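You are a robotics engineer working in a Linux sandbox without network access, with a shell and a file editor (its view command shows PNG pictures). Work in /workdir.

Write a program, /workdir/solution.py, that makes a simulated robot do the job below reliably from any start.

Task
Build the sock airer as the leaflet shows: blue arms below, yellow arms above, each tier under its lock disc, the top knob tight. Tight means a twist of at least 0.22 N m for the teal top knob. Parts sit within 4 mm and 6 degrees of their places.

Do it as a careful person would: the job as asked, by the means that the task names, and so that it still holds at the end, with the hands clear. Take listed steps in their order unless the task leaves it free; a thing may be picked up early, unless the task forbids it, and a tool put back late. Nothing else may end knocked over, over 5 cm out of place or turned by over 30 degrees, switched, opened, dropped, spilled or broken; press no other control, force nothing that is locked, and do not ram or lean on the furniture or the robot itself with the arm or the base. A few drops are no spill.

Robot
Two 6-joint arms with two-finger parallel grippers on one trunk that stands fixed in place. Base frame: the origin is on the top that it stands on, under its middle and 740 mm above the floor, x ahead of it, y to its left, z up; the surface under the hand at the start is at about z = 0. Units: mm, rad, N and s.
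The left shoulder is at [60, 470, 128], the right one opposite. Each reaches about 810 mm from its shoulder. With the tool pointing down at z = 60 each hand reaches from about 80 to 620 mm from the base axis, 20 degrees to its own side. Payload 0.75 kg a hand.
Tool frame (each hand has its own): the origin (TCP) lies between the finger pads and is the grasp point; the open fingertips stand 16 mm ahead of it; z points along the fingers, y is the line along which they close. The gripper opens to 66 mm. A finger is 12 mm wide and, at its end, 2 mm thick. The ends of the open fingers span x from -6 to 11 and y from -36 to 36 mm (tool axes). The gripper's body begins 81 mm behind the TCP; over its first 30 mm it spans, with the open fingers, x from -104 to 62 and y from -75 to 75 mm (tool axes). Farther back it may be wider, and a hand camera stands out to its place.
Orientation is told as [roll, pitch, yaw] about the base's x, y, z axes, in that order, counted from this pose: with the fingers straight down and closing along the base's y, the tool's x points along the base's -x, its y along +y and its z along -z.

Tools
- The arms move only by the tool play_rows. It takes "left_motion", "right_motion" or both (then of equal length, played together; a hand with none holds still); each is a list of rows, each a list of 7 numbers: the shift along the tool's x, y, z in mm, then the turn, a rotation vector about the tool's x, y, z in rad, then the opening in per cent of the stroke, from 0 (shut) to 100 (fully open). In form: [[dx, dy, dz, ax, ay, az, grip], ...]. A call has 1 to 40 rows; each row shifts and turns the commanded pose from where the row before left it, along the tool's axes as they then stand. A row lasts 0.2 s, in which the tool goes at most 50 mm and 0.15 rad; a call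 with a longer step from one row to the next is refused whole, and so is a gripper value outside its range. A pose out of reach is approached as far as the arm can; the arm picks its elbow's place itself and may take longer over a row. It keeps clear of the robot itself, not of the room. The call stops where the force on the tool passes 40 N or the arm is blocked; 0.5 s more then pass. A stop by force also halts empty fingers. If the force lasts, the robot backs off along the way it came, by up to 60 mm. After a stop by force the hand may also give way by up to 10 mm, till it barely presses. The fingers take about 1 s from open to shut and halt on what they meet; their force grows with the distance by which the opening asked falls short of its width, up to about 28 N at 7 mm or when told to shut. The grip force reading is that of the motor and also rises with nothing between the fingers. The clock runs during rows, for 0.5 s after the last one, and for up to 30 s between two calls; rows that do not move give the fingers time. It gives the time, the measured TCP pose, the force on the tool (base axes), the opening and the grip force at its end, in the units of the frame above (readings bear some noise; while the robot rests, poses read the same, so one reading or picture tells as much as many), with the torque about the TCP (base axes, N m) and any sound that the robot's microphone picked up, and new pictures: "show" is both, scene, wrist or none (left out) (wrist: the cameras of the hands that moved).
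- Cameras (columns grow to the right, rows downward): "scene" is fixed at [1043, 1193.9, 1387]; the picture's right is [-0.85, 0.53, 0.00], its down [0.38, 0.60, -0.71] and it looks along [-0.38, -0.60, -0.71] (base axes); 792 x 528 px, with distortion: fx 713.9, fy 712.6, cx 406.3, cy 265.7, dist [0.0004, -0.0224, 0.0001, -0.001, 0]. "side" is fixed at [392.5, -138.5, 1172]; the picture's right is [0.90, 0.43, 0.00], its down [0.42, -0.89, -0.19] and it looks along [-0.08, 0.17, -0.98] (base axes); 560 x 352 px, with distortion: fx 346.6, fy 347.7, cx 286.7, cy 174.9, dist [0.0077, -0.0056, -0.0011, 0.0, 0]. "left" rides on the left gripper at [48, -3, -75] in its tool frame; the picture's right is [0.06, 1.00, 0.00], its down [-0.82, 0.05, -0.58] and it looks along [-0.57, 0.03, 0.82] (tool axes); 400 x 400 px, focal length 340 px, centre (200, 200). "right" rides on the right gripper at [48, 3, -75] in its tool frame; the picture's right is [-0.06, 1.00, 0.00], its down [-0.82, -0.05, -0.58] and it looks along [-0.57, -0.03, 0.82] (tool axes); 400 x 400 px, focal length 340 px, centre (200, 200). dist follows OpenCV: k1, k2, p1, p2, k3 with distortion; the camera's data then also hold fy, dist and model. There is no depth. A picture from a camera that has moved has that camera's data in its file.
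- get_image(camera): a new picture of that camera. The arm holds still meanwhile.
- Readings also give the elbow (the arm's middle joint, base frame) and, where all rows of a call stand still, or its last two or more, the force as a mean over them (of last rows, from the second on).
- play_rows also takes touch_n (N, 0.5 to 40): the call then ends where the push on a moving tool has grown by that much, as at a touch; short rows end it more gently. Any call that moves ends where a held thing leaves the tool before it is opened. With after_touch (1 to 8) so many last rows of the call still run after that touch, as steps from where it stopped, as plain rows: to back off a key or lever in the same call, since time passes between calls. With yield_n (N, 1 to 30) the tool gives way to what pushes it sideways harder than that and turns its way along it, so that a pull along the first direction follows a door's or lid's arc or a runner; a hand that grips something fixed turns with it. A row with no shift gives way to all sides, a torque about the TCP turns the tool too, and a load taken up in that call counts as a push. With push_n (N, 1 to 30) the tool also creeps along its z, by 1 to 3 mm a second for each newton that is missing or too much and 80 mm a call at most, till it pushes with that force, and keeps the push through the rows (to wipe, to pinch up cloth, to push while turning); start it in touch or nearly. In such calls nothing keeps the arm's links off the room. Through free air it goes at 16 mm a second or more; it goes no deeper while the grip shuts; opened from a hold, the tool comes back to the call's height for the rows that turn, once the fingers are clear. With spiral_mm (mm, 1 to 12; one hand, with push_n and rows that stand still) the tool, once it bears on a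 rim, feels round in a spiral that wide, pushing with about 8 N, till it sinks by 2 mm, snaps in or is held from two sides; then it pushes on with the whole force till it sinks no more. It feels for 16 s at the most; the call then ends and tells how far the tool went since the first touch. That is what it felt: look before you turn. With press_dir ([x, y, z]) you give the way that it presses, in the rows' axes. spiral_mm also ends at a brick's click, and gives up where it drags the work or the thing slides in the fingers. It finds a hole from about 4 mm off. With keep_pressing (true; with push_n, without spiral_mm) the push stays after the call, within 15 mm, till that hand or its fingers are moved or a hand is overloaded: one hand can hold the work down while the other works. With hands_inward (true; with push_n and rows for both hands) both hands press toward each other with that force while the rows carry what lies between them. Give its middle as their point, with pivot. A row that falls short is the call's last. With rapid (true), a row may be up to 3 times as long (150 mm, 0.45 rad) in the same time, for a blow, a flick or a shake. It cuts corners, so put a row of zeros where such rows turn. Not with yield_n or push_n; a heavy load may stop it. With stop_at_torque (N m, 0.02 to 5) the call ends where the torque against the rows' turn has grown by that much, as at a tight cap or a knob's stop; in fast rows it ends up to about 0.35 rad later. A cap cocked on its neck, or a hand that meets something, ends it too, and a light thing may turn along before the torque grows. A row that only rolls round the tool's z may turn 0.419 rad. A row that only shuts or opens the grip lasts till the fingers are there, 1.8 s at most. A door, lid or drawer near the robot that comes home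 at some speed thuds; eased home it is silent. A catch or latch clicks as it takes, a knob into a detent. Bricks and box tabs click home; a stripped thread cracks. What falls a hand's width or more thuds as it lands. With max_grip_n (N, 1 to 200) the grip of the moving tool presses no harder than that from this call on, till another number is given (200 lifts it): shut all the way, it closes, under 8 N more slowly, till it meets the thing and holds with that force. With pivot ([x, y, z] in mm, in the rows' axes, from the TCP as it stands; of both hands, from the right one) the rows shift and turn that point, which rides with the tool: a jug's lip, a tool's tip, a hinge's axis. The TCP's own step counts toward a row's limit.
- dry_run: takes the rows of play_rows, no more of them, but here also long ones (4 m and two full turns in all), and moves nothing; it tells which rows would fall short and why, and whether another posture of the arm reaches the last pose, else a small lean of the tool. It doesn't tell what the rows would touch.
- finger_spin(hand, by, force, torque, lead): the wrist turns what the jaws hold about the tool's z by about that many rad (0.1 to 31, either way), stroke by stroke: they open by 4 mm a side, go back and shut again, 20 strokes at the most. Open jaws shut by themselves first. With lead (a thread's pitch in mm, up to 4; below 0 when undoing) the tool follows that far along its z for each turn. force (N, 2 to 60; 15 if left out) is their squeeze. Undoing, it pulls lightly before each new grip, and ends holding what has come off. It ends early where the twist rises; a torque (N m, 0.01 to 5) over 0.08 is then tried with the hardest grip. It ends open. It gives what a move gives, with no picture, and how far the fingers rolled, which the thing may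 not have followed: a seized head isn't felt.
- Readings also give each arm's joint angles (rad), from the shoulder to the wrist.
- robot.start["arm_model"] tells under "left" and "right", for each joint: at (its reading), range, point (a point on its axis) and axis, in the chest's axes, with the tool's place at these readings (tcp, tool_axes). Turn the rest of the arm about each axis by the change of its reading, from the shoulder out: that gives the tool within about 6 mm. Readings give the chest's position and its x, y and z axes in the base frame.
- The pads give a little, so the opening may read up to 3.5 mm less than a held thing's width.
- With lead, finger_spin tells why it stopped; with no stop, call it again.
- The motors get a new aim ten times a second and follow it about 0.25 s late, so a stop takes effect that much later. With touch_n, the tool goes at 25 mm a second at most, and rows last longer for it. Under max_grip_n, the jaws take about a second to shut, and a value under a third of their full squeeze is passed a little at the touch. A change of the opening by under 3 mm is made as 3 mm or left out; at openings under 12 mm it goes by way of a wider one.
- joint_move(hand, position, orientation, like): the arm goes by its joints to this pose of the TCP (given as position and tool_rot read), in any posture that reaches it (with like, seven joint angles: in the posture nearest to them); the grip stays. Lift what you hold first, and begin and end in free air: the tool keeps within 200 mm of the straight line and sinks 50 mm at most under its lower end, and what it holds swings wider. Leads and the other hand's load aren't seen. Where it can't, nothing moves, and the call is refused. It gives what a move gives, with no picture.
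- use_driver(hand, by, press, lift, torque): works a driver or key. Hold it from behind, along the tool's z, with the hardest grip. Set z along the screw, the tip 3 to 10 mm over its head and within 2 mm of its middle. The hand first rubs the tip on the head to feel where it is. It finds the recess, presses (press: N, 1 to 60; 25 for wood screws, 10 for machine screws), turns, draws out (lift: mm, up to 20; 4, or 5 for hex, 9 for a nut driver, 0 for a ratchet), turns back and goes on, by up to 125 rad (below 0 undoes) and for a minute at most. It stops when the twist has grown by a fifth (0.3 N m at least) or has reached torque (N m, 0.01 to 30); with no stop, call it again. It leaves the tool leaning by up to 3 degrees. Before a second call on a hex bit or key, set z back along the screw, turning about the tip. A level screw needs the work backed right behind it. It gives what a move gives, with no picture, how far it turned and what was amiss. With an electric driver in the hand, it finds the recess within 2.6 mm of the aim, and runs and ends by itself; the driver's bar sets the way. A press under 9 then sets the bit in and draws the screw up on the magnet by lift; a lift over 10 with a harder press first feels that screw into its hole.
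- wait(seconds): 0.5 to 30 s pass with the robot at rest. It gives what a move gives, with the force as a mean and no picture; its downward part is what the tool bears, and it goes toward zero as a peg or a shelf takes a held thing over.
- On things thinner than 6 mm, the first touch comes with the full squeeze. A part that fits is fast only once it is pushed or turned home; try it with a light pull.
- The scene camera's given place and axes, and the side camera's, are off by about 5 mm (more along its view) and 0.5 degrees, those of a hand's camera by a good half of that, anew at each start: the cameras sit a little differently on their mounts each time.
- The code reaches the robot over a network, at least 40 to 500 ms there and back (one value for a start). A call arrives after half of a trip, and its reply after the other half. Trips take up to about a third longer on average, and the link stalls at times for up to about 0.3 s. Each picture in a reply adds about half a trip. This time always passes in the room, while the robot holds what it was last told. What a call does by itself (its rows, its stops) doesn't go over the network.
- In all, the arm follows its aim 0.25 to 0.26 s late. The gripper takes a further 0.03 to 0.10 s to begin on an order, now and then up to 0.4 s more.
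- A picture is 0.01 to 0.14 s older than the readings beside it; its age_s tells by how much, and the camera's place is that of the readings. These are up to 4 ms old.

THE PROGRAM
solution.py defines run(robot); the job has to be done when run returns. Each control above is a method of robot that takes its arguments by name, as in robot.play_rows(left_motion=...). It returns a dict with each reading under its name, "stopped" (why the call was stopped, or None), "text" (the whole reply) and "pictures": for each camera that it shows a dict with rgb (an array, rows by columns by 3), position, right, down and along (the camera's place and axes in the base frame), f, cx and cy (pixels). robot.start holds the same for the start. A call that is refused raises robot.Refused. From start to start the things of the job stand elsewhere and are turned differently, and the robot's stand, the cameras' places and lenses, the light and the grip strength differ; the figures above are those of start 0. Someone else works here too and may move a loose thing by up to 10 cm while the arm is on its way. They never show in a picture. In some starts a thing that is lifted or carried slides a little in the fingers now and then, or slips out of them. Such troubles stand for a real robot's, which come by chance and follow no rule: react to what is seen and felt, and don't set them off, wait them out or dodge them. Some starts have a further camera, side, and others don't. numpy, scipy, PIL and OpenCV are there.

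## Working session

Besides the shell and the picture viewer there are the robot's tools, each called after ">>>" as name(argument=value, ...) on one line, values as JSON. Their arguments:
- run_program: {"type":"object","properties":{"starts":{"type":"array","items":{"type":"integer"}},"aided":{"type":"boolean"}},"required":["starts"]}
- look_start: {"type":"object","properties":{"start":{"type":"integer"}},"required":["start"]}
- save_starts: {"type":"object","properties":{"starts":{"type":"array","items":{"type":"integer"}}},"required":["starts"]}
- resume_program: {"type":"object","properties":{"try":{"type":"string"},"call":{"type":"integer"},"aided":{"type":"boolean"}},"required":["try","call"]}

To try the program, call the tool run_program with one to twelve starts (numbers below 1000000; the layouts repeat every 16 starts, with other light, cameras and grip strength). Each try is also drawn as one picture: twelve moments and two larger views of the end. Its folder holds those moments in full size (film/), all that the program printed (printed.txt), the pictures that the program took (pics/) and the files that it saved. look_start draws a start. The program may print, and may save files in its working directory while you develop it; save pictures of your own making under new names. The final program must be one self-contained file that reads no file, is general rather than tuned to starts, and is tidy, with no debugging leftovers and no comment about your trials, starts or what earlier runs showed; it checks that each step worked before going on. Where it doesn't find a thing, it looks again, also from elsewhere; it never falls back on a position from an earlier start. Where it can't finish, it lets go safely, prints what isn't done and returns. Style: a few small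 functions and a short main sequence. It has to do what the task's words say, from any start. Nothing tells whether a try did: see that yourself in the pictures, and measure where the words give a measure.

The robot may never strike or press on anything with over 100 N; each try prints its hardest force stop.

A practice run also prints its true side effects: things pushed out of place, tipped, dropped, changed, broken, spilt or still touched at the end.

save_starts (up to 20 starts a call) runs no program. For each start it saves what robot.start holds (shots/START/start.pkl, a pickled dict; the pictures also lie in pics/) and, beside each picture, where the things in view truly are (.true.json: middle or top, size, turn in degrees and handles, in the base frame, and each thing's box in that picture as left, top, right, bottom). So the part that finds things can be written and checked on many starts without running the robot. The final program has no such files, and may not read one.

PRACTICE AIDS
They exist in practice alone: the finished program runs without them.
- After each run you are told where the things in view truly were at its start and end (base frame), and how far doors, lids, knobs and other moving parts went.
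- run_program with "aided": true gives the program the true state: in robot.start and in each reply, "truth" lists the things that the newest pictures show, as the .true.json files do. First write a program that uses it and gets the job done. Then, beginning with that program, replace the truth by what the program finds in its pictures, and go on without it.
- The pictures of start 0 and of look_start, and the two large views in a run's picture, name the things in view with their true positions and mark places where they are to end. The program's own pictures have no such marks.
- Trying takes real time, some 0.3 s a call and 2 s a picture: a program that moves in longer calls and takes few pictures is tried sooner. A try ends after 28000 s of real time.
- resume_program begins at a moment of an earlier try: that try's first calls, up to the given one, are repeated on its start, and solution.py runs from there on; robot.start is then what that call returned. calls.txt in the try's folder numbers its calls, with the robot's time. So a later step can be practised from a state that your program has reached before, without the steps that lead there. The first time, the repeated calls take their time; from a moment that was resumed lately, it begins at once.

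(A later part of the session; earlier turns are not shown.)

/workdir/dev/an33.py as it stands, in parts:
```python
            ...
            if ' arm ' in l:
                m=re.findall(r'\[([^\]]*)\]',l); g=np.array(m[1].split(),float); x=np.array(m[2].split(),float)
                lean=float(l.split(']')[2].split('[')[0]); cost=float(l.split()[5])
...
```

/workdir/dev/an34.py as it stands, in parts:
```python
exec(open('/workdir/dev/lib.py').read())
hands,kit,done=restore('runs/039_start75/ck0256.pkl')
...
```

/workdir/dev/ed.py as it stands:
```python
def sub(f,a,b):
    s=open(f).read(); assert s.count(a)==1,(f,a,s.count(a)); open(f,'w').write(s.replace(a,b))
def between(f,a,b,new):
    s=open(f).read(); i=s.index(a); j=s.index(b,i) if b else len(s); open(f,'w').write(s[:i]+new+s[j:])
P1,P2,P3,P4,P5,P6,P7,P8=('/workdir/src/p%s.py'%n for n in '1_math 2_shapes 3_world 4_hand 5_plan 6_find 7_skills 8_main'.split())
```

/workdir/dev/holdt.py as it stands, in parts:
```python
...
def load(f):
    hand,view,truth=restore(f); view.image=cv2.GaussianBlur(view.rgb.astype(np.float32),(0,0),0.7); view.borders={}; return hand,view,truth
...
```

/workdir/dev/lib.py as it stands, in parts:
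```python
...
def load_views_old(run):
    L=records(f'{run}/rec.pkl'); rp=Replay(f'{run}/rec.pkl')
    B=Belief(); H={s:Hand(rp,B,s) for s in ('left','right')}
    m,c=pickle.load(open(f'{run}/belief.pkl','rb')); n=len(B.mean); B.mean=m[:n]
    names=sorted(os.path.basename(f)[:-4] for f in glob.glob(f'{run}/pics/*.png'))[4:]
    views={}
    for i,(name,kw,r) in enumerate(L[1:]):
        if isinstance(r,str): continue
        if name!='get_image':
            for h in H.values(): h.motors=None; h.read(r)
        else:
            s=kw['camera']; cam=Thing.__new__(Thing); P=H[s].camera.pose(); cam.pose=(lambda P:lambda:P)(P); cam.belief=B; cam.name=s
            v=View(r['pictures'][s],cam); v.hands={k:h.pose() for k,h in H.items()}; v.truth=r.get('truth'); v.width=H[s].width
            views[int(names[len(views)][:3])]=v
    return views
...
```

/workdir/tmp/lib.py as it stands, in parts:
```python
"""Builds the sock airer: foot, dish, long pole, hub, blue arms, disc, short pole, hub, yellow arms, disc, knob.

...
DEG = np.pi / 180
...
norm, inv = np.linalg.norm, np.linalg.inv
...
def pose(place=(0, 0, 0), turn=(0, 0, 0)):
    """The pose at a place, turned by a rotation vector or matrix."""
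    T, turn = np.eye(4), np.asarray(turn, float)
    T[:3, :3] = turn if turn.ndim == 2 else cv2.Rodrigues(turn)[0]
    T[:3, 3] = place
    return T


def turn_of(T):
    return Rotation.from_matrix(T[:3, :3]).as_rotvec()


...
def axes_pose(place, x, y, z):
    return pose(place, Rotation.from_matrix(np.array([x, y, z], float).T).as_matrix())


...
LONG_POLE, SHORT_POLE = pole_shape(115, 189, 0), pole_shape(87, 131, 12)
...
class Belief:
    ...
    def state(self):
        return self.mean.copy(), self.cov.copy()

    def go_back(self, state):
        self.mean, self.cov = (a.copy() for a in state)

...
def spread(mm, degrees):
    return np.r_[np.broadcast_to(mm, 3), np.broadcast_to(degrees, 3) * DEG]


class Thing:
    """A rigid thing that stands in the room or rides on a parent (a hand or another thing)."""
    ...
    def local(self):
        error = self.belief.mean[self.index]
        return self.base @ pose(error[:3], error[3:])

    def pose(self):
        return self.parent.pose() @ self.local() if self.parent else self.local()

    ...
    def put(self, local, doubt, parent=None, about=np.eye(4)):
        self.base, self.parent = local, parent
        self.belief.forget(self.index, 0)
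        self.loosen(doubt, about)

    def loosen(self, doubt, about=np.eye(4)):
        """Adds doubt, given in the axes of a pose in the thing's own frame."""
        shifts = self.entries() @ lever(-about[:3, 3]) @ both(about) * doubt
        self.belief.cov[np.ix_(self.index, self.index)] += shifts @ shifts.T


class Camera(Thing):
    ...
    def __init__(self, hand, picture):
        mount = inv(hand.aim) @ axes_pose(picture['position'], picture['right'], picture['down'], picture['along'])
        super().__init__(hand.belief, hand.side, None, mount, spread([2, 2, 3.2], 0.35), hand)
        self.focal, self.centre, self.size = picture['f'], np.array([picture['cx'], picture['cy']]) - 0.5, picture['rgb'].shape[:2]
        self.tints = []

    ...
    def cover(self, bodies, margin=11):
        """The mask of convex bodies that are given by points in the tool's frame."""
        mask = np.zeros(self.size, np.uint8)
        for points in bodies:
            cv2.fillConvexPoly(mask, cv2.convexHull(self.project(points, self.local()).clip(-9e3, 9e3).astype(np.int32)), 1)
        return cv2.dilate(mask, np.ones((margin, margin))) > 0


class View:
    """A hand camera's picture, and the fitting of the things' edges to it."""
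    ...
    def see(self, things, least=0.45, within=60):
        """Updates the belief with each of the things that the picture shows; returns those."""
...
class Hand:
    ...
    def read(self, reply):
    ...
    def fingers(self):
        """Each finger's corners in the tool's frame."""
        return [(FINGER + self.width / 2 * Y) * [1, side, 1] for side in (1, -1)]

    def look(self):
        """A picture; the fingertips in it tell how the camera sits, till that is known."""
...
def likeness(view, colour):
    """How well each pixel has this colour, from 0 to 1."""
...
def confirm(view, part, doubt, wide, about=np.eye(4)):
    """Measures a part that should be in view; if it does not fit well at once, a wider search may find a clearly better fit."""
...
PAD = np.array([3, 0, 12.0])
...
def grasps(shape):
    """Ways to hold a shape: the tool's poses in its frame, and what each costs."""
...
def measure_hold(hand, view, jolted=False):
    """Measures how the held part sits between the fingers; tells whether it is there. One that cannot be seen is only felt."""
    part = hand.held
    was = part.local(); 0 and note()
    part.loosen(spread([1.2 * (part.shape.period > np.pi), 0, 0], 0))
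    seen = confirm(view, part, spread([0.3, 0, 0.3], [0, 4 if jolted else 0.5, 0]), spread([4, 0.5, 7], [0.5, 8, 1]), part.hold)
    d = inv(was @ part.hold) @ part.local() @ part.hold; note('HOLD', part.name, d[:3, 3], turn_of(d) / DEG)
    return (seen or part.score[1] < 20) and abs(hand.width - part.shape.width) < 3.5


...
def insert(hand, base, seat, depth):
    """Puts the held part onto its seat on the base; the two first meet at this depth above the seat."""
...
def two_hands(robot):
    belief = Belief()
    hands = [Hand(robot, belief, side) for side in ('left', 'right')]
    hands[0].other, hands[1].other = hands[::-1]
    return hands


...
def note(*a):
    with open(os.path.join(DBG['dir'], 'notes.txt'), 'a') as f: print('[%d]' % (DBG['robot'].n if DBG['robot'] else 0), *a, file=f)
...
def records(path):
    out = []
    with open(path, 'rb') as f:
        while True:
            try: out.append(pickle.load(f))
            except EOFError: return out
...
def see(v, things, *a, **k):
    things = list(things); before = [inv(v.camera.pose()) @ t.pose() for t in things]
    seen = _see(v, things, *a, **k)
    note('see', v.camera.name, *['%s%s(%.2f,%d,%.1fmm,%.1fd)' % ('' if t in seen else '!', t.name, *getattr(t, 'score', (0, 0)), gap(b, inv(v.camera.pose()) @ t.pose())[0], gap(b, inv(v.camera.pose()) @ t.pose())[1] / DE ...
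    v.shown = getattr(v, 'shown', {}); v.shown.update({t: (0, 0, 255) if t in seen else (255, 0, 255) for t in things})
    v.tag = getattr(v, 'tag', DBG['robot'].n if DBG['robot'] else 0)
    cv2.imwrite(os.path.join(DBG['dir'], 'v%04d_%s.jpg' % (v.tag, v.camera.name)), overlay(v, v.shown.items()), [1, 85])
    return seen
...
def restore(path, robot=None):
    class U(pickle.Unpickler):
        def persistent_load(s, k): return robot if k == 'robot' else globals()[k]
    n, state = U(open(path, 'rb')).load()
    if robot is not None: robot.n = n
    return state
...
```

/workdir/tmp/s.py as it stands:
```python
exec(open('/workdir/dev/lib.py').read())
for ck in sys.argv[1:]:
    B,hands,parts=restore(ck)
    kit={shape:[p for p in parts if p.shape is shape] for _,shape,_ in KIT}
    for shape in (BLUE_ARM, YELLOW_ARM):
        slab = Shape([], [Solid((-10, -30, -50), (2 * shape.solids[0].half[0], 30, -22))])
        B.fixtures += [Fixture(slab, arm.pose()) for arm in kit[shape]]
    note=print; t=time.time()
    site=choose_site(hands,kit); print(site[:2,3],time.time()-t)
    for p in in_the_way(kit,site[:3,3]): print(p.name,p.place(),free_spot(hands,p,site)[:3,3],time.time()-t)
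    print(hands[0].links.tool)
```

```bash
cd /workdir; cat > dev/an35.py <<'EOF'
import glob,re,numpy as np,collections
c=collections.Counter()
for f in sorted(glob.glob('runs/03[3-9]*/notes.txt')):
    L=open(f).read().split('\n'); wr=0
    for i,l in enumerate(L):
        if ' peek ' in l: wr=0
        if 'WRIGGLE' in l: wr+=1
        if ' SEATED ' in l and 'knob' not in l:
            n=l.split()[0]; sees=[x for x in L[max(0,i-5):i] if x.startswith(n+' see')]
            ok=any('!' not in x and '(' in x for x in sees); hidden=not any('(' in x for x in sees)
            res=[x for x in L[i:i+8] if 'TROUBLE' in x]
            name=' '.join(l.split()[2:-2])
            c[(name,'wr' if wr else '--','seen' if ok else 'hidden' if hidden else 'FAIL','trouble' if res else '')]+=1
            if res or (wr and not ok): print(f,l,sees,res)
for k,v in sorted(c.items()): print(k,v)
EOF
python3 dev/an35.py; cat > dev/an36.py <<'EOF'
exec(open('/workdir/dev/lib.py').read())
import json
from PIL import Image
class R:
    start=pickle.load(open('shots/90/start.pkl','rb'))
    def get_image(s,camera): return {'pictures':{camera:{'rgb':np.array(Image.open(s.f).convert('RGB'))}}}
r=R(); hands=two_hands(r); h=hands[0]
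for f in sorted(glob.glob('runs/040_start90/pics/0*_left.png'))[:8]: r.f=f; h.look()
print(h.belief.mean[h.camera.index])
poses,_=grasps(SHORT_POLE); g=poses[6]; print(np.arccos(-g[2,2])/DEG)
p=Thing(h.belief,'short pole',SHORT_POLE,np.eye(4),spread(0,0)); h.belief.things.append(p); p.hold=g@pose(PAD); h.width=13.; h.held=p
for n in (478,481,498,548):
  r.f='runs/040_start90/pics/%d_left.png'%n
  for slid in (0,4,8,12,16,20):
    p.put(inv(g)@pose(-slid*Z),spread([1,0.3,1.5],[.4,2,.7]),h,p.hold); s=h.belief.state()
    v=h.look(); v.tag=n+slid*1000; v.see([p],0.2); d=g@p.local(); print(n,slid,np.round(p.score,2),(d@pose(113*Z))[:3,3]-113*Z,turn_of(d)/DEG); h.belief.go_back(s)
p.put(inv(g),spread([.7,0.3,.7],[.4,.5,.7]),h,p.hold)
for n in (478,481,498,513,532):
  r.f='runs/040_start90/pics/%d_left.png'%n; v=h.look(); v.tag=n+90000; ok=measure_hold(h,v,n>490); d=g@p.local(); print(n,ok,np.round(p.score,2),(d@pose(113*Z))[:3,3]-113*Z,turn_of(d)/DEG)
EOF
rm -f tmp/notes.txt; python3 dev/an36.py; tail -15 tmp/notes.txt
```

```text
runs/033_start55/notes.txt [360] SEATED blue arm 0.7656868526373444 0 ['[360] see right blue arm(0.84,32,0.2mm,0.2d)'] ['[366] TROUBLE the lock disc is not where it was']
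runs/039_start74/notes.txt [598] SEATED yellow arm -0.43509655281866344 0 ['[598] see left !yellow arm(0.49,59,0.0mm,0.0d)', '[598] see left !yellow arm(0.53,60,0.0mm,0.0d)'] []
runs/039_start78/notes.txt [350] SEATED blue arm -1.118079115744365 0 ['[350] see right blue arm(1.00,68,0.1mm,0.4d)'] ['[353] TROUBLE the blue arm has not stayed on its seat']
runs/039_start82/notes.txt [932] SEATED yellow arm -1.8797696958355345 0 ['[932] see left yellow arm(1.00,53,0.1mm,0.4d)'] ['[938] TROUBLE the yellow arm is not where it was']
('blue arm', '--', 'seen', '') 149
('blue arm', '--', 'seen', 'trouble') 2
('blue arm', 'wr', 'seen', '') 5
('dish', '--', 'seen', '') 26
('hub', '--', 'seen', '') 46
('hub', 'wr', 'seen', '') 6
('lock disc', '--', 'seen', '') 52
('long pole', '--', 'seen', '') 26
('short pole', '--', 'seen', '') 24
('short pole', 'wr', 'seen', '') 3
('yellow arm', '--', 'hidden', '') 1
('yellow arm', '--', 'seen', '') 152
('yellow arm', '--', 'seen', 'trouble') 1
('yellow arm', 'wr', 'FAIL', '') 1
('yellow arm', 'wr', 'seen', '') 1
[ 4.25  1.5   0.57 -0.    0.   -0.  ]
29.99999999999999
478 0 [ 0.63 70.  ] [-1.92 -1.18  1.21] [-0.38  0.52  0.11]
478 4 [ 0.65 73.  ] [-0.05 -0.05 -4.09] [ 0.25 -0.28 -0.02]
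478 8 [ 0.74 82.  ] [-0.38 -0.29 -7.85] [ 0.42 -0.62  0.02]
478 12 [ 0.78 78.  ] [ -0.12  -0.08 -11.94] [ 0.66 -1.09 -0.03]
478 16 [ 0.85 85.  ] [ -0.76  -0.46 -15.98] [ 0.15 -0.39  0.1 ]
478 20 [ 0.86 85.  ] [ -0.77  -0.41 -19.73] [ 0.06 -0.22  0.12]
481 0 [ 0.82 71.  ] [-1.73 -1.05  1.26] [-0.05  0.15 -0.03]
481 4 [ 0.75 77.  ] [ 0.15  0.09 -4.89] [ 1.63 -2.98  0.07]
481 8 [ 0.77 78.  ] [ 0.17  0.05 -8.65] [ 1.46 -2.65  0.1 ]
481 12 [ 0.76 79.  ] [  0.43   0.25 -11.91] [ 1.86 -3.07 -0.04]
481 16 [ 0.92 83.  ] [ -0.25  -0.22 -16.82] [ 1.23 -2.37  0.02]
481 20 [ 0.94 86.  ] [ -0.26  -0.17 -20.69] [ 1.26 -2.47  0.14]
498 0 [ 0.66 73.  ] [-1.72 -1.04  1.21] [ 0.04  0.07 -0.09]
498 4 [ 0.64 76.  ] [ 0.25  0.09 -3.8 ] [ 1.47 -2.39 -0.07]
498 8 [ 0.71 79.  ] [-0.27 -0.24 -7.6 ] [ 0.37 -0.7  -0.07]
498 12 [ 0.72 78.  ] [ -0.32  -0.28 -11.59] [ 0.25 -0.49 -0.05]
498 16 [ 0.78 84.  ] [ -0.66  -0.45 -15.56] [ 0.15 -0.53  0.1 ]
498 20 [ 0.89 87.  ] [ -0.68  -0.44 -20.08] [-0.04 -0.19  0.09]
548 0 [ 0.6 73. ] [-0.69 -0.66  0.21] [ 2.21 -3.62  0.01]
548 4 [ 0.59 74.  ] [-0.4  -0.31 -3.98] [ 1.56 -2.64 -0.04]
548 8 [ 0.67 78.  ] [-2.1  -1.31 -6.93] [-0.3   0.49  0.06]
548 12 [ 0.59 80.  ] [  0.15  -0.01 -12.07] [ 1.25 -2.19  0.09]
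548 16 [ 0.67 80.  ] [ -0.23  -0.18 -16.14] [ 0.62 -1.2   0.18]
548 20 [ 0.68 84.  ] [ -0.16  -0.12 -19.94] [ 0.55 -0.93 -0.01]
478 True [ 0.72 81.  ] [-0.45 -0.3  -8.19] [ 0.34 -0.87  0.29]
481 True [ 0.77 80.  ] [-0.47 -0.36 -9.03] [ 0.16 -0.6   0.2 ]
498 True [ 0.76 81.  ] [-0.38 -0.34 -8.98] [ 0.23 -0.81  0.13]
513 True [ 0.75 80.  ] [-0.35 -0.35 -8.91] [ 0.21 -0.86  0.06]
532 True [ 0.73 79.  ] [-0.34 -0.36 -8.8 ] [ 0.22 -0.9  -0.03]
[0] see left short pole(0.59,80,5.2mm,2.6d)
[0] see left short pole(0.67,80,2.4mm,1.4d)
[0] see left short pole(0.68,84,2.0mm,1.1d)
[0] see left short pole(0.59,71,0.5mm,0.4d)
[0] see left short pole(0.72,81,8.3mm,1.0d)
[0] HOLD short pole [-4.56  0.04  6.82] [ 0.03  0.92 -0.33]
[0] see left short pole(0.77,80,1.1mm,0.3d)
[0] HOLD short pole [-0.47  0.03  0.69] [-0.07 -0.32  0.07]
[0] see left short pole(0.76,81,0.5mm,0.2d)
[0] HOLD short pole [0.09 0.03 0.01] [-0.08  0.21  0.04]
[0] see left short pole(0.75,80,0.2mm,0.1d)
[0] HOLD short pole [ 0.06  0.02 -0.05] [-0.07  0.04  0.05]
[0] see left short pole(0.74,79,0.2mm,0.1d)
[0] see left short pole(0.73,79,0.5mm,0.2d)
[0] HOLD short pole [ 0.06  0.01 -0.1 ] [-0.06  0.04  0.07]
```

```bash
cd /workdir; python3 - <<'EOF'
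import sys; sys.path.insert(0,'dev')
from ed import *
sub(P7,"""    part = hand.held
    was = part.local(); 0 and note()
    part.loosen(spread([1.2 * (part.shape.period > np.pi), 0, 0], 0))
    seen = confirm(view, part, spread([0.3, 0, 0.3], [0, 4 if jolted else 0.5, 0]), spread([4, 0.5, 7], [0.5, 8, 1]), part.hold)
""","""    part, pole = hand.held, not hand.held.shape.colour
    was = part.local(); 0 and note()
    part.loosen(spread([1.2 * (part.shape.period > np.pi), 0, 9 * pole * jolted], 0))
    wide = spread([7, 0.5, 11] if pole else [4, 0.5, 7], [0.5, 8, 1])
    seen = confirm(view, part, spread([0.3, 0, 0.3], [0, 4 if jolted else 0.5, 0]), wide, part.hold)
""")
EOF
cat > dev/an37.py <<'EOF'
exec(open('/workdir/dev/lib.py').read())
import re
View.see=_see
for run in sorted(glob.glob(sys.argv[1])):
    N=open(run+'/notes.txt').read().split('\n'); L=None
    for i,l in enumerate(N):
        if ' PLAN ' in l and ' pole ' in l:
            n=int(l[1:l.index(']')]); ck='%s/ck%04d.pkl'%(run,n)
            if not os.path.exists(ck): continue
            L=L or [x for x in records(run+'/rec.pkl') if not isinstance(x[2],str)]
            hands,kit,done=restore(ck); h=hands[l.split()[4]=='right']; p=kit[LONG_POLE if 'long' in l else SHORT_POLE][0]
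            m=re.findall(r'\[([^\]]*)\]',l); x=np.array(m[2].split(),float)
            g=min(grasps(p.shape)[0],key=lambda g:abs(g[2,0]-x[2])); p.hold=g@pose(PAD); h.width=13.; h.held=p; h.belief.things=[p]
            calls=[]
            for k in N[i+1:]:
                if ' PLAN ' in k or 'TROUBLE' in k: break
                if ' HOLD ' in k: calls.append(int(k[1:k.index(']')]))
                if ' SEATED ' in k: seated=k.split()[-2][:5]
            s=h.belief.state(); out=''
            for jolted in (False,True):
                h.belief.go_back(s); p.put(inv(g),spread([.9,0.3,1],[.4,.5,.7]),h,p.hold)
                for c in calls[:3]:
                    v=View(L[c][2]['pictures'][h.side],h.camera,h.camera.cover(h.fingers())); ok=measure_hold(h,v,jolted); d=g@p.local()
                    out+=' %s%.2f/%5.1f/%4.1f'%('' if ok else '!',p.score[0],d[2,3],turn_of(inv(g)@d@g)[1]/DEG)
                out+=' |'
            print(run[5:],p.name[:5],int(np.arcsin(x[2])/DEG),out,seated,flush=True)
EOF
python3 dev/an36.py | tail -5; (python3 dev/an37.py 'runs/039*' > tmp/a1.txt & python3 dev/an37.py 'runs/033_start5*' > tmp/a2.txt; wait); cat tmp/a1.txt tmp/a2.txt
```

```text
478 True [ 0.88 85.  ] [ -0.83  -0.45 -18.13] [-0.   -0.16  0.31]
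481 True [ 0.74 81.  ] [ -0.82  -0.47 -18.4 ] [-0.12  0.03  0.25]
498 True [ 0.87 89.  ] [ -0.75  -0.47 -21.22] [-0.12 -0.1   0.23]
513 True [ 0.88 88.  ] [ -0.72  -0.48 -20.72] [-0.17 -0.16  0.24]
532 True [ 0.89 86.  ] [ -0.74  -0.5  -20.16] [-0.12 -0.35  0.18]Traceback (most recent call last):
  File "/workdir/dev/an37.py", line 10, in <module>
    L=L or [x for x in records(run+'/rec.pkl') if not isinstance(x[2],str)]
                       ~~~~~~~^^^^^^^^^^^^^^^^
  File "/workdir/dev/dbg.py", line 28, in records
    with open(path, 'rb') as f:
         ~~~~^^^^^^^^^^^^
FileNotFoundError: [Errno 2] No such file or directory: 'runs/033_start51/rec.pkl'
Traceback (most recent call last):
  File "/workdir/dev/an37.py", line 10, in <module>
    L=L or [x for x in records(run+'/rec.pkl') if not isinstance(x[2],str)]
                       ~~~~~~~^^^^^^^^^^^^^^^^
  File "/workdir/dev/dbg.py", line 28, in records
    with open(path, 'rb') as f:
         ~~~~^^^^^^^^^^^^
FileNotFoundError: [Errno 2] No such file or directory: 'runs/039_start72/rec.pkl'
```

```bash
cd /workdir; ls runs/*/rec.pkl | tail -5; ls runs/039_start72 | grep -v '^v0' | head -40 | tr '\n' ' '; ls runs/039_start72/pics | head -20 | tr '\n' ' '; df -h . | tail -1; cat dev/holdw.py | head -30
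```

```text
runs/024_start8/rec.pkl
runs/024_start9/rec.pkl
runs/034_start45/rec.pkl
runs/035_start53/rec.pkl
runs/038_start67/rec.pkl
calls.txt ck0056.pkl ck0129.pkl ck0157.pkl ck0183.pkl ck0238.pkl ck0264.pkl ck0294.pkl ck0319.pkl ck0344.pkl ck0370.pkl ck0396.pkl ck0439.pkl ck0484.pkl ck0515.pkl ck0545.pkl ck0571.pkl ck0599.pkl ck0625.pkl ck0652.pkl ck0679.pkl ck0707.pkl ck0893.pkl film.png notes.txt printed.txt solution.py /dev/vda        252G  5.3G   76G   7% /
import sys; sys.path.insert(0,'/workdir/dev')
from holdt import *
import time
ims=[]
for f in sorted(sum([glob.glob('tmp/snap/%s'%a) for a in sys.argv[1:]],[])):
    hand,view,truth=load(f); part=hand.held; was=part.local(); t=time.process_time()
    if os.environ.get("ONLY","") not in part.name: continue
    tt=true_tilt(part,truth); ok=measure_hold(hand,view); score=view.match(part)
    e=inv(was@part.hold)@part.local()@part.hold
    if os.environ.get("ONLY") or score[0]<0.78 or not ok or gap(e,np.eye(4))[0]>2.2 or gap(e,np.eye(4))[1]>3*DEG:
        print(f[18:20],f[-8:-4],part.name,tt,ok,'%.2f %d'%score,e[:3,3],turn_of(e)/DEG,'%.1fs'%(time.process_time()-t),flush=True)
        im=overlay(view,[(part,(0,0,255))],1); cv2.putText(im,f[18:20]+'/'+f[-8:-4],(5,20),0,0.6,(0,255,255),2); ims.append(im)
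while len(ims)%4: ims.append(0*ims[0])
cv2.imwrite('tmp/a.png',np.vstack([np.hstack(ims[i:i+4]) for i in range(0,len(ims),4)][:5]))ls: cannot access 'runs/039_start72/pics': No such file or directory
```

```bash
cd /workdir; cat > dev/an37.py <<'EOF'
exec(open('/workdir/dev/lib.py').read())
import json
from PIL import Image
View.see=_see
class R:
    start=pickle.load(open('shots/90/start.pkl','rb'))
    def get_image(s,camera): return {'pictures':{camera:{'rgb':np.array(Image.open(s.f).convert('RGB'))}}}
for st in sys.argv[1:]:
    run='runs/040_start'+st; r=R()
    for side in ('left','right'): r.start['pictures'][side]['f']=json.load(open(run+'/pics/000_%s.json'%side))['f']
    hands=two_hands(r); files=sorted(glob.glob(run+'/pics/*t.png'),key=lambda f:int(os.path.basename(f).split('_')[0]))[2:150]
    for f in files[:22]: r.f=f; hands['right' in f].look()
    parts=[Thing(hands[0].belief,n,s,np.eye(4),spread(0,0)) for n,s in (('long',LONG_POLE),('short',SHORT_POLE))]; s0=hands[0].belief.state(); i=22; ends=[]
    while i<len(files)-3:
        f=files[i]; h=hands['right' in f]; i+=1; r.f=f; h.held=parts[0]; h.width=30; a=h.camera.cover(h.fingers()); h.width=15; b=h.camera.cover(h.fingers(),1); h.width=13; v=h.look()
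        if np.percentile(v.image.max(-1)[b&~a],70)>70 or max(likeness(v,c)[60:220,170:230].mean() for c in ('blue','yellow'))>0.2: continue
        j=json.load(open(f[:-3]+'json')); z=(axes_pose(j['position'],j['right'],j['down'],j['along'])@inv(h.camera.local()))[2,0]
        res=[]
        for p in parts:
            g=min(grasps(p.shape)[0],key=lambda g:abs(g[2,0]-z)); p.hold=g@pose(PAD); h.held=p; h.belief.things=[p]; out=''; sc=[]
            for jolted in (False,True):
                h.belief.go_back(s0); p.put(inv(g),spread([.9,0.3,1],[.4,.5,.7]),h,p.hold)
                for r.f in files[i-1:i+2]:
                    ok=measure_hold(h,h.look(),jolted); d=g@p.local(); sc.append(p.score[0])
                    out+=' %s%.2f/%5.1f/%4.1f'%('' if ok else '!',p.score[0],d[2,3],turn_of(inv(g)@d@g)[1]/DEG)
                out+=' |'
            res.append((np.mean(sc),p.name,int(np.arcsin(g[2,0])/DEG),out))
        h.belief.go_back(s0); print(st,os.path.basename(f),*max(res)[1:],flush=True); i+=3
EOF
(timeout 550 python3 dev/an37.py 84 85 86 87 88 > tmp/a1.txt 2>&1 & timeout 550 python3 dev/an37.py 89 90 93 94 95 > tmp/a2.txt 2>&1; wait); cat tmp/a1.txt tmp/a2.txt
```

```text
84 260_left.png long 10  0.88/ -0.2/ 0.0 0.94/ -0.5/ 0.2 0.93/ -0.7/ 0.2 | 0.86/ -0.8/ 0.2 0.94/ -1.1/ 0.3 0.93/ -1.2/ 0.3 |
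84 358_right.png long -10  !0.28/  0.0/-0.0 !0.30/  0.0/-0.0 !0.27/  0.0/-0.0 | !0.26/  0.0/-0.0 !0.26/  0.0/-0.0 !0.30/  0.0/-0.0 |
84 506_left.png short 29  0.93/  0.7/-0.1 0.80/  1.1/ 0.1 0.78/  1.3/ 0.4 | 0.93/  2.1/ 0.0 0.80/  1.9/-0.3 0.77/  2.4/ 0.8 |
85 239_left.png long 10  0.87/ -0.2/ 0.2 0.82/ -0.3/ 0.2 0.87/ -0.6/ 0.2 | 0.89/ -0.5/ 0.7 0.91/  1.7/ 0.8 0.79/  2.5/ 1.1 |
85 315_right.png long -10  !0.18/  0.0/-0.0 !0.36/  0.0/-0.0 !0.29/  0.0/-0.0 | !0.20/  0.0/-0.0 !0.39/  0.0/-0.0 !0.46/  0.0/-0.0 |
85 343_right.png short -10  !0.44/  0.0/-0.0 !0.30/  0.0/-0.0 !0.24/  0.0/-0.0 | !0.43/  0.0/-0.0 !0.33/  0.0/-0.0 !0.37/  0.0/-0.0 |
85 490_left.png short 29  0.97/  0.5/-0.1 0.77/  0.8/-0.2 0.79/  0.9/-0.2 | 0.95/  2.2/-0.3 0.82/  3.2/ 0.1 0.83/  2.0/-0.4 |
86 203_left.png long 10  0.87/  0.2/ 0.1 0.84/  0.5/ 0.2 0.89/  0.8/ 0.3 | 0.87/  0.9/ 0.1 0.86/  2.4/ 1.0 0.87/  2.1/ 0.2 |
86 274_right.png long -10  !0.23/  0.0/-0.0 !0.45/  0.0/-0.0 !0.37/  0.0/-0.0 | !0.33/  0.0/-0.0 !0.51/  0.0/-0.0 !0.45/  0.0/-0.0 |
86 303_right.png short -10  !0.38/  0.0/-0.0 !0.34/  0.0/-0.0 !0.32/  0.0/-0.0 | !0.47/  0.0/-0.0 !0.25/  0.0/-0.0 !0.31/  0.0/-0.0 |
86 459_left.png short 20  0.93/ -0.1/-0.1 0.95/ -0.2/ 0.1 0.98/ -0.3/ 0.2 | 0.90/ -2.1/ 0.4 0.95/ -0.8/ 0.4 0.96/ -0.5/ 0.3 |
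86 532_left.png long -29  !0.41/ -0.0/ 0.0 0.58/  9.8/27.4 !0.24/  9.8/27.4 | !0.44/ -0.0/ 0.0 !0.47/ -0.0/ 0.0 !0.42/ -0.0/ 0.0 |
87 231_left.png long 20  0.66/ -1.6/ 9.3 0.82/  2.4/10.0 0.81/  2.6/ 9.9 | 0.76/ -0.8/ 9.7 0.84/  2.4/ 9.8 0.79/  2.3/ 9.8 |
87 489_left.png short 29  0.92/ -0.7/ 9.2 0.94/ -0.8/ 9.3 0.97/ -0.8/ 9.7 | 0.90/ -0.9/ 9.2 0.91/ -1.4/ 9.5 0.95/ -1.4/10.0 |
88 185_left.png long 10  0.88/ -0.7/-0.0 0.93/ -0.9/ 0.0 0.88/ -1.1/ 0.2 | 0.85/ -1.2/-0.1 0.93/ -1.5/ 0.1 0.93/  0.4/ 0.6 |
88 256_right.png long -10  !0.15/  0.0/-0.0 !0.39/  0.0/-0.0 !0.38/  0.0/-0.0 | !0.36/  0.0/-0.0 !0.40/  0.0/-0.0 !0.47/  0.0/-0.0 |
88 284_right.png long -10  !0.23/  0.0/-0.0 !0.44/  0.0/-0.0 !0.35/  0.0/-0.0 | !0.23/  0.0/-0.0 !0.23/  0.0/-0.0 !0.38/  0.0/-0.0 |
88 440_left.png short 20  0.90/  0.1/-0.1 0.87/ -0.2/ 0.0 0.85/ -0.4/ 0.1 | 0.90/  0.4/-0.5 0.83/ -2.0/ 0.4 0.85/ -1.9/ 0.4 |
88 508_left.png long -29  0.55/ -1.3/11.0 !0.47/ -1.3/11.0 !0.39/ -1.3/11.0 | !0.52/ -0.0/ 0.0 !0.46/ -0.0/ 0.0 !0.42/ -0.0/ 0.0 |
89 200_left.png long 10  0.87/ -1.0/-0.0 0.90/ -1.2/ 0.0 0.88/ -1.3/ 0.1 | 0.90/ -2.5/ 0.1 0.94/ -1.9/ 0.3 0.90/ -1.8/ 0.3 |
89 452_left.png short 29  0.98/ -0.0/ 0.0 0.91/  0.4/ 0.2 0.92/  0.9/ 0.5 | 0.99/  4.6/ 0.6 0.92/  3.2/ 0.3 0.84/  2.3/ 0.0 |
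90 222_left.png long 10  0.80/  0.0/ 0.2 0.86/  0.1/ 0.6 0.87/ -0.2/ 0.6 | 0.87/ -0.1/ 1.0 0.89/  0.6/ 0.9 0.87/  2.2/ 0.8 |
90 295_right.png short -10  !0.24/  0.0/-0.0 !0.39/  0.0/-0.0 !0.26/  0.0/-0.0 | !0.27/  0.0/-0.0 !0.39/  0.0/-0.0 !0.25/  0.0/-0.0 |
90 322_right.png long -10  !0.34/  0.0/-0.0 !0.32/  0.0/-0.0 !0.31/  0.0/-0.0 | !0.27/  0.0/-0.0 !0.19/  0.0/-0.0 !0.41/  0.0/-0.0 |
90 478_left.png long 29  0.78/ -0.2/-0.0 0.96/-16.7/ 4.9 0.73/-13.8/ 5.0 | 0.81/ -5.6/-0.5 0.95/-17.0/ 0.6 0.82/-21.9/-0.8 |
90 532_left.png short 29  0.88/-18.6/ 0.2 0.73/-18.9/ 0.3 !0.21/-18.9/ 0.3 | 0.80/-20.1/-0.0 0.66/-30.5/ 0.8 !0.18/-30.5/ 0.8 |
93 202_left.png long 10  0.89/  0.3/ 0.1 0.93/ -0.2/ 0.3 0.94/ -0.4/ 0.3 | 0.91/  0.6/ 0.3 0.93/ -0.5/ 0.3 0.95/ -0.8/ 0.3 |
93 461_left.png short 20  0.88/  0.4/ 0.0 0.96/  0.5/-0.0 0.97/  0.5/-0.0 | 0.90/  1.5/ 0.0 0.96/  1.1/-0.1 0.97/  1.2/-0.1 |
94 190_left.png long 10  0.92/ -0.2/ 0.1 0.90/ -0.7/ 0.1 0.87/ -0.9/ 0.3 | 0.91/ -1.4/ 0.4 0.91/ -0.8/ 0.3 0.89/ -0.6/ 0.5 |
94 442_left.png short 29  0.91/  0.4/ 0.4 0.87/  0.2/ 0.2 0.81/  0.1/ 0.2 | 0.92/  4.1/ 0.4 0.89/  2.8/ 0.1 0.81/  2.8/ 0.4 |
95 179_left.png long 10  0.91/ -0.8/ 0.2 0.91/ -1.2/ 0.2 0.89/ -1.3/ 0.1 | 0.88/ -2.1/ 0.5 0.92/ -1.9/ 0.4 0.94/ -0.9/ 0.1 |
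95 249_right.png short -10  !0.31/  0.0/-0.0 !0.31/  0.0/-0.0 !0.28/  0.0/-0.0 | !0.33/  0.0/-0.0 !0.39/  0.0/-0.0 !0.16/  0.0/-0.0 |
95 278_right.png long -10  !0.28/  0.0/-0.0 !0.32/  0.0/-0.0 !0.32/  0.0/-0.0 | !0.26/  0.0/-0.0 !0.31/  0.0/-0.0 !0.33/  0.0/-0.0 |
95 431_left.png short 20  0.86/ -0.2/ 0.0 0.85/ -0.6/ 0.0 0.94/ -0.9/-0.2 | 0.84/  0.1/-0.6 0.86/ -2.8/ 0.2 0.96/ -2.0/-0.3 |
```

```bash
cd /workdir; for s in 94 95; do tail -62 runs/040_start$s/calls.txt | awk 'NR>1{printf "%.1f%s ", $2-p, ($4=="play_rows"?"":$4)} {p=$2}'; echo; done; for s in 72 73 74 75 76 77 78 79 80 81 82 83; do f=runs/039_start$s/notes.txt; echo "== $s $(grep swing $f | tail -1)"; grep wring $f | tail -1 | cut -c1-80; grep '  eased' $f | tail -1; grep -A3 '  eased' $f | grep see | cut -c1-200; done; cat dev/summ.py | head -30
```

```text
5.6 1.3 5.8 1.3 5.6 1.3 5.7 1.3 5.6 1.3 5.7 1.2 5.7 1.2 6.0 1.2 5.7 1.2 5.7 1.2 5.7 1.2 5.7 1.3 4.5 0.9 0.8 0.9 0.8 0.9 0.8 0.9 0.8 0.9 0.8 0.9 0.8 1.0 0.8 0.9 0.8 0.9 0.8 0.9 0.8 0.9 0.8 0.9 0.8 0.9 0.8 0.9 0.8 0.9 1.6 1.1 1.2 3.1 0.1get_image 5.1 0.9joint_move 
3.2 1.3 3.3 1.2 3.3 1.6 3.4 1.2 3.3 1.3 3.2 1.3 3.3 1.2 3.3 1.2 3.3 1.2 3.3 1.2 3.3 1.4 3.3 1.4 3.3 1.4 3.3 1.4 3.2 1.4 3.2 0.9 0.9 0.9 0.8 0.9 0.8 0.9 0.8 0.9 0.9 0.8 0.9 0.8 0.8 0.9 0.8 0.9 0.9 0.9 0.9 0.8 0.9 0.8 1.9 1.0 1.3 3.1 0.1get_image 5.7 0.9joint_move 
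== 72 [726] swing 35.0 -40.0
[888]    wring -22.25649683834724 0.35333333333333333 18 [ 0.31 -0.13 -0.88] [-3
[889]    eased -0.22299503708251825 [ 0.34  0.25 -0.17]
[893] see left knob(0.91,87,0.4mm,0.1d)
== 73 [665] swing 59.99999999999999 0.0
[893]    wring 41.1587468122545 0.34 25 [ 1.08 -0.44 -1.79] [-0.9 -4.8  4.4] 30.
[894]    eased 63.08299419841435 [-0.31 -0.07 -0.18]
[898] see left knob(0.84,71,1.1mm,0.3d)
== 74 [735] swing 40.0 -35.0
[929]    wring 4.238496661200536 0.27666666666666667 37 [ 0.58 -0.63 -1.1 ] [-1.
[930]    eased 26.287820191606954 [-0.22  0.13 -0.13]
[934] see left knob(0.90,84,0.6mm,0.1d) knob(0.90,84,0.6mm,0.1d)
== 75 [669] swing 45.0 -35.0
[844]    wring 33.686816968280176 0.2866666666666667 36 [ 0.96 -0.74 -0.81] [-1.
[845]    eased 50.59490665729169 [ 0.1  -0.04  0.01]
[849] see left knob(0.98,58,0.8mm,0.2d) lock disc(0.98,51,0.3mm,0.1d)
== 76 [863] swing 45.0 -35.0
[880]    wring -6.972077887654984 0.35666666666666663 13 [ 2.08 -0.92 -0.85] [-0
[881]    eased 14.561609022717231 [-0.04  0.16 -0.17]
[843] see left !knob(0.21,71,0.0mm,0.0d) !knob(0.21,71,0.0mm,0.0d)
[885] see left knob(0.88,93,1.1mm,0.3d) knob(0.88,93,1.1mm,0.3d)
== 77 [701] swing 35.0 -40.0
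[858]    wring -27.149113491818046 0.36833333333333335 13 [ 1.54 -0.3  -2.11] [-
[859]    eased -5.2236280849978725 [ 0.09  0.13 -0.15]
[863] see left knob(0.86,87,0.1mm,0.3d) lock disc(1.00,63,0.2mm,0.1d)
== 78 [726] swing 75.0 -70.0
[809]    wring -43.20074670510691 0.36000000000000004 15 [ 1.67  0.13 -0.02] [-1
[810]    eased -21.50611459157561 [ 0.27  0.16 -0.11]
[814] see left knob(0.80,101,1.6mm,0.2d) lock disc(0.91,34,1.3mm,0.1d)
== 79 [668] swing 35.0 -40.0
[846]    wring -17.86321294425772 0.3033333333333334 32 [ 0.71 -0.05 -0.99] [-2.
[847]    eased 4.465716161918302 [ 0.23  0.18 -0.12]
[851] see left knob(0.88,87,0.4mm,0.3d) knob(0.88,87,0.4mm,0.3d)
== 80 [855] swing 35.0 -45.0
[1004]    wring -36.10216148569127 0.36999999999999994 16 [ 0.06 -0.62  0.53] [-
[1005]    eased -14.180710033287983 [ 0.04  0.14 -0.13]
[1009] see left knob(0.91,64,0.6mm,0.1d)
== 81 [707] swing 75.0 -75.0
[792]    wring 6.586757159556475 0.35333333333333333 16 [ 1.27 -0.63 -3.45] [ 0.
[793]    eased 28.681846499161257 [-0.11  0.14 -0.1 ]
[797] see left knob(0.64,89,1.4mm,0.1d) lock disc(1.00,25,1.4mm,0.1d)
== 82 [1311] swing 0.0 -65.0
[1505]    wring -24.43904898611318 0.35333333333333333 18 [-0.92  0.11 -2.07] [ 
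[1506]    eased -2.6917308977650047 [-0.13 -0.12 -0.1 ]
[1510] see right knob(0.90,88,0.4mm,0.2d) lock disc(0.89,55,0.4mm,0.0d)
== 83 [779] swing 35.0 -40.0
[941]    wring -16.554525784569684 0.36999999999999994 18 [ 1.68 -0.47 -1.17] [-
[942]    eased 5.127058610772035 [ 0.21  0.14 -0.15]
[946] see left knob(0.82,79,0.7mm,0.6d) lock disc(0.84,61,0.7mm,0.3d)
import sys,re,glob,numpy as np
for d in sorted(glob.glob('runs/%s_start*'%sys.argv[1]),key=lambda d:int(d.split('start')[1])):
    if len(sys.argv)>2 and d.split('start')[1] not in sys.argv[2:]: continue
    print('==',d)
    try: L=open(d+'/notes.txt').read().split('\n')
    except OSError: continue
    strokes=[l for l in L if '] stroke' in l]; wr=[l for l in L if 'wring' in l]
    for l in L:
        m=re.match(r'\[(\d+)\] (.*)',l)
        if not m: continue
        t=m[2]; show=False
        if t.startswith(('TROUBLE','FAILED','DONE','GONE','FOUND','REFUSED','cpu','EVENT')): show=True
        if t.startswith('   >>') and 'torque grew' not in t: show=True
        if t.startswith('SEATED'): w=t.split(); show=int(w[-1])>0 or float(w[-2])>2.2
        if t.startswith(('HOLD','RESULT')):
            v=np.array(re.findall(r'-?\d+\.\d*',t),float); show=np.linalg.norm(v[:3])>2.2 or np.linalg.norm(v[3:])>3.5
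        if show: print('  ',l[:170])
    print('   wriggles',sum('WRIGGLE' in l for l in L),'strokes',len(strokes),[l for l in L if 'swing' in l],strokes[-1][:24] if strokes else '',wr[-1] if wr else '')
```

```bash
cd /workdir; grep -E 'stroke|wring|eased|swing' runs/039_start79/notes.txt | tail -50 | cut -c1-170
```

```text
[762] stroke 1505.0322580043182 False [1.15 0.5  0.4 ] [-3.1  4.  -0.6] [-0.2  -0.07  0.07] 30.8
[766] stroke 1567.8378429554912 False [ 1.45  0.7  -0.29] [-4.6  3.2 -0.2] [-0.28 -0.09  0.12] 33.1
[770] stroke 1630.5996316454418 False [ 1.05  1.09 -0.28] [-3.2  3.9  0.7] [-0.18 -0.11  0.12] 31.5
[774] stroke 1693.3345630743117 False [ 1.26  0.91 -1.21] [-3.1  4.   0.4] [-0.21 -0.1   0.07] 31.9
[778] stroke 1756.0133497808654 False [ 1.26  0.64 -0.62] [-3.1  4.4 -0.2] [-0.21 -0.06  0.11] 32.7
[782] stroke 1818.7106443221771 False [ 1.26  0.57 -0.84] [-2.9  4.2 -0.4] [-0.16 -0.09  0.07] 30.8
[786] stroke 1881.2056526946108 False [ 0.97  0.48 -1.19] [-3.9  4.2  0.4] [-0.16 -0.11  0.1 ] 32.7
[790] stroke 1944.000648164734 False [ 1.26  0.57 -0.84] [-3.4  4.7 -0.6] [-0.24 -0.07  0.14] 31.9
[794] stroke 2006.809608974846 False [ 1.45  0.04 -1.44] [-3.8  4.4  0.5] [-0.12 -0.13  0.13] 31.9
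[798] stroke 2069.4778810451294 False [ 1.67  0.19 -1.02] [-2.6  4.6  0.4] [-0.21 -0.05  0.13] 33.1
[802] stroke 2132.2783972511543 False [ 1.15  0.85 -0.13] [-2.3  2.8  0. ] [-0.25 -0.13  0.14] 30.8
[806] stroke 2194.3493793992848 False [ 2.2   0.67 -1.32] [-2.8  5.1  0. ] [-0.07 -0.16  0.21] 32.7
[810] stroke 2212.917061004106 True [ 1.79 -0.59 -0.39] [ 0.7 -0.1  4.2] [ 0.14  0.   -0.01] 32.7
[811]    wring 15.987180927358628 0.010000000000000004 0 [ 1.05  0.96 -0.38] [ 1.5 -5.   3.4] 32.7
[812]    wring 15.21975926415885 0.03333333333333333 0 [ 1.12  0.8  -0.31] [-2.   2.5  0.8] 32.7
[813]    wring 14.192064173014796 0.07333333333333335 0 [ 1.57  0.74 -0.58] [-2.2  2.8 -0.1] 32.7
[814]    wring 13.095245135367072 0.12333333333333334 0 [ 1.6   0.81 -0.6 ] [-1.7  2.1  0.1] 32.7
[815]    wring 12.217033355277945 0.17 1 [ 1.57  0.75 -0.61] [-1.1  3.   0. ] 32.7
[816]    wring 11.298563941117035 0.18000000000000002 2 [ 1.44  0.7  -0.62] [-1.3  2.7 -0.6] 32.7
[817]    wring 10.534863306436337 0.17666666666666667 3 [ 1.52  0.64 -0.64] [-2.   2.4  0.3] 32.7
[818]    wring 9.021239948130855 0.17333333333333334 4 [ 1.89  0.16 -0.51] [-2.1  1.4 -0.1] 32.7
[819]    wring 8.39990663415027 0.19000000000000003 5 [ 1.5  -0.18 -0.51] [-0.9  3.  -0.5] 32.7
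[820]    wring 7.717339798626514 0.19666666666666668 6 [ 1.31  0.05 -0.52] [-0.7  1.9  0. ] 32.7
[821]    wring 6.359734381024149 0.22 7 [ 1.61 -0.14 -0.49] [-2.6  3.5 -0.1] 32.7
[822]    wring 5.326117890914522 0.2333333333333333 8 [ 1.47  0.23 -0.51] [-1.8  3.1 -0.3] 32.7
[823]    wring 4.560711407537224 0.25 9 [ 1.66  0.   -0.55] [-2.2  2.6 -0.5] 32.7
[824]    wring 3.3087272720383147 0.23666666666666666 10 [ 1.58 -0.17 -0.5 ] [-2.3  2.2 -0.1] 32.7
[825]    wring 2.5037051722635884 0.24 11 [ 1.37  0.1  -0.45] [-3.2  2.8  0.5] 32.7
[826]    wring 1.3181173841635687 0.25333333333333335 12 [ 1.6   0.32 -0.46] [-2.3  2.6 -0.4] 32.7
[827]    wring 0.5245058282890538 0.28 13 [ 1.4   0.31 -0.46] [-1.7  2.1  0.2] 32.7
[828]    wring -0.4378733158685563 0.2866666666666667 14 [ 1.56 -0.15 -0.53] [-2.6  1.9  0.4] 32.7
[829]    wring -1.4582138455457645 0.28 15 [ 1.62 -0.03 -0.4 ] [-2.2  3.2 -0.8] 32.7
[830]    wring -2.5697361449907707 0.2733333333333334 16 [ 1.57 -0.   -0.44] [-1.9  2.   0.8] 32.7
[831]    wring -3.5714671296204443 0.2933333333333334 17 [ 1.23  0.04 -0.43] [-3.1  2.1  0.4] 32.7
[832]    wring -4.227205876114292 0.30000000000000004 18 [ 1.24 -0.06 -0.53] [-2.   2.4  0.7] 32.7
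[833]    wring -5.2577378217208715 0.3133333333333334 19 [ 1.41 -0.03 -0.54] [-2.8  3.7  0.3] 32.7
[834]    wring -6.192718775191628 0.30000000000000004 20 [ 1.22  0.73 -0.56] [-2.8  2.7  0.4] 32.7
[835]    wring -6.9988392503518995 0.3066666666666667 21 [ 1.31  0.08 -0.74] [-2.7  4.1 -0.5] 32.7
[836]    wring -8.138909673092163 0.2966666666666667 22 [ 0.87  0.13 -0.75] [-2.4  3.6 -0.2] 32.7
[837]    wring -9.257013866833296 0.3133333333333333 23 [ 1.33  0.04 -0.75] [-3.   3.   0.7] 32.7
[838]    wring -10.169604106834816 0.31666666666666665 24 [ 1.63  0.72 -0.62] [-3.4  2.9 -0.4] 32.7
[839]    wring -11.062411489543976 0.31 25 [ 1.52  0.1  -0.66] [-2.   2.7  0. ] 32.7
[840]    wring -11.85942944497017 0.31000000000000005 26 [ 0.94 -0.17 -0.71] [-1.6  3.4  0.2] 32.7
[841]    wring -13.015926579669603 0.31000000000000005 27 [ 1.22  0.65 -0.75] [-1.4  3.4  0.7] 32.7
[842]    wring -13.950197166025523 0.31666666666666665 28 [ 1.21  0.16 -0.72] [-2.4  3.7  0. ] 32.7
[843]    wring -14.960121085789456 0.29333333333333333 29 [ 1.21  0.15 -0.89] [-3.   4.   0.7] 32.7
[844]    wring -16.243635204852108 0.2833333333333334 30 [ 1.37  0.17 -0.8 ] [-3.9  3.8 -0.4] 32.7
[845]    wring -17.098950874163112 0.2933333333333334 31 [ 1.28 -0.14 -0.85] [-3.8  3.9  0.3] 32.7
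[846]    wring -17.86321294425772 0.3033333333333334 32 [ 0.71 -0.05 -0.99] [-2.3  4.3  0.2] 32.7
[847]    eased 4.465716161918302 [ 0.23  0.18 -0.12]
```

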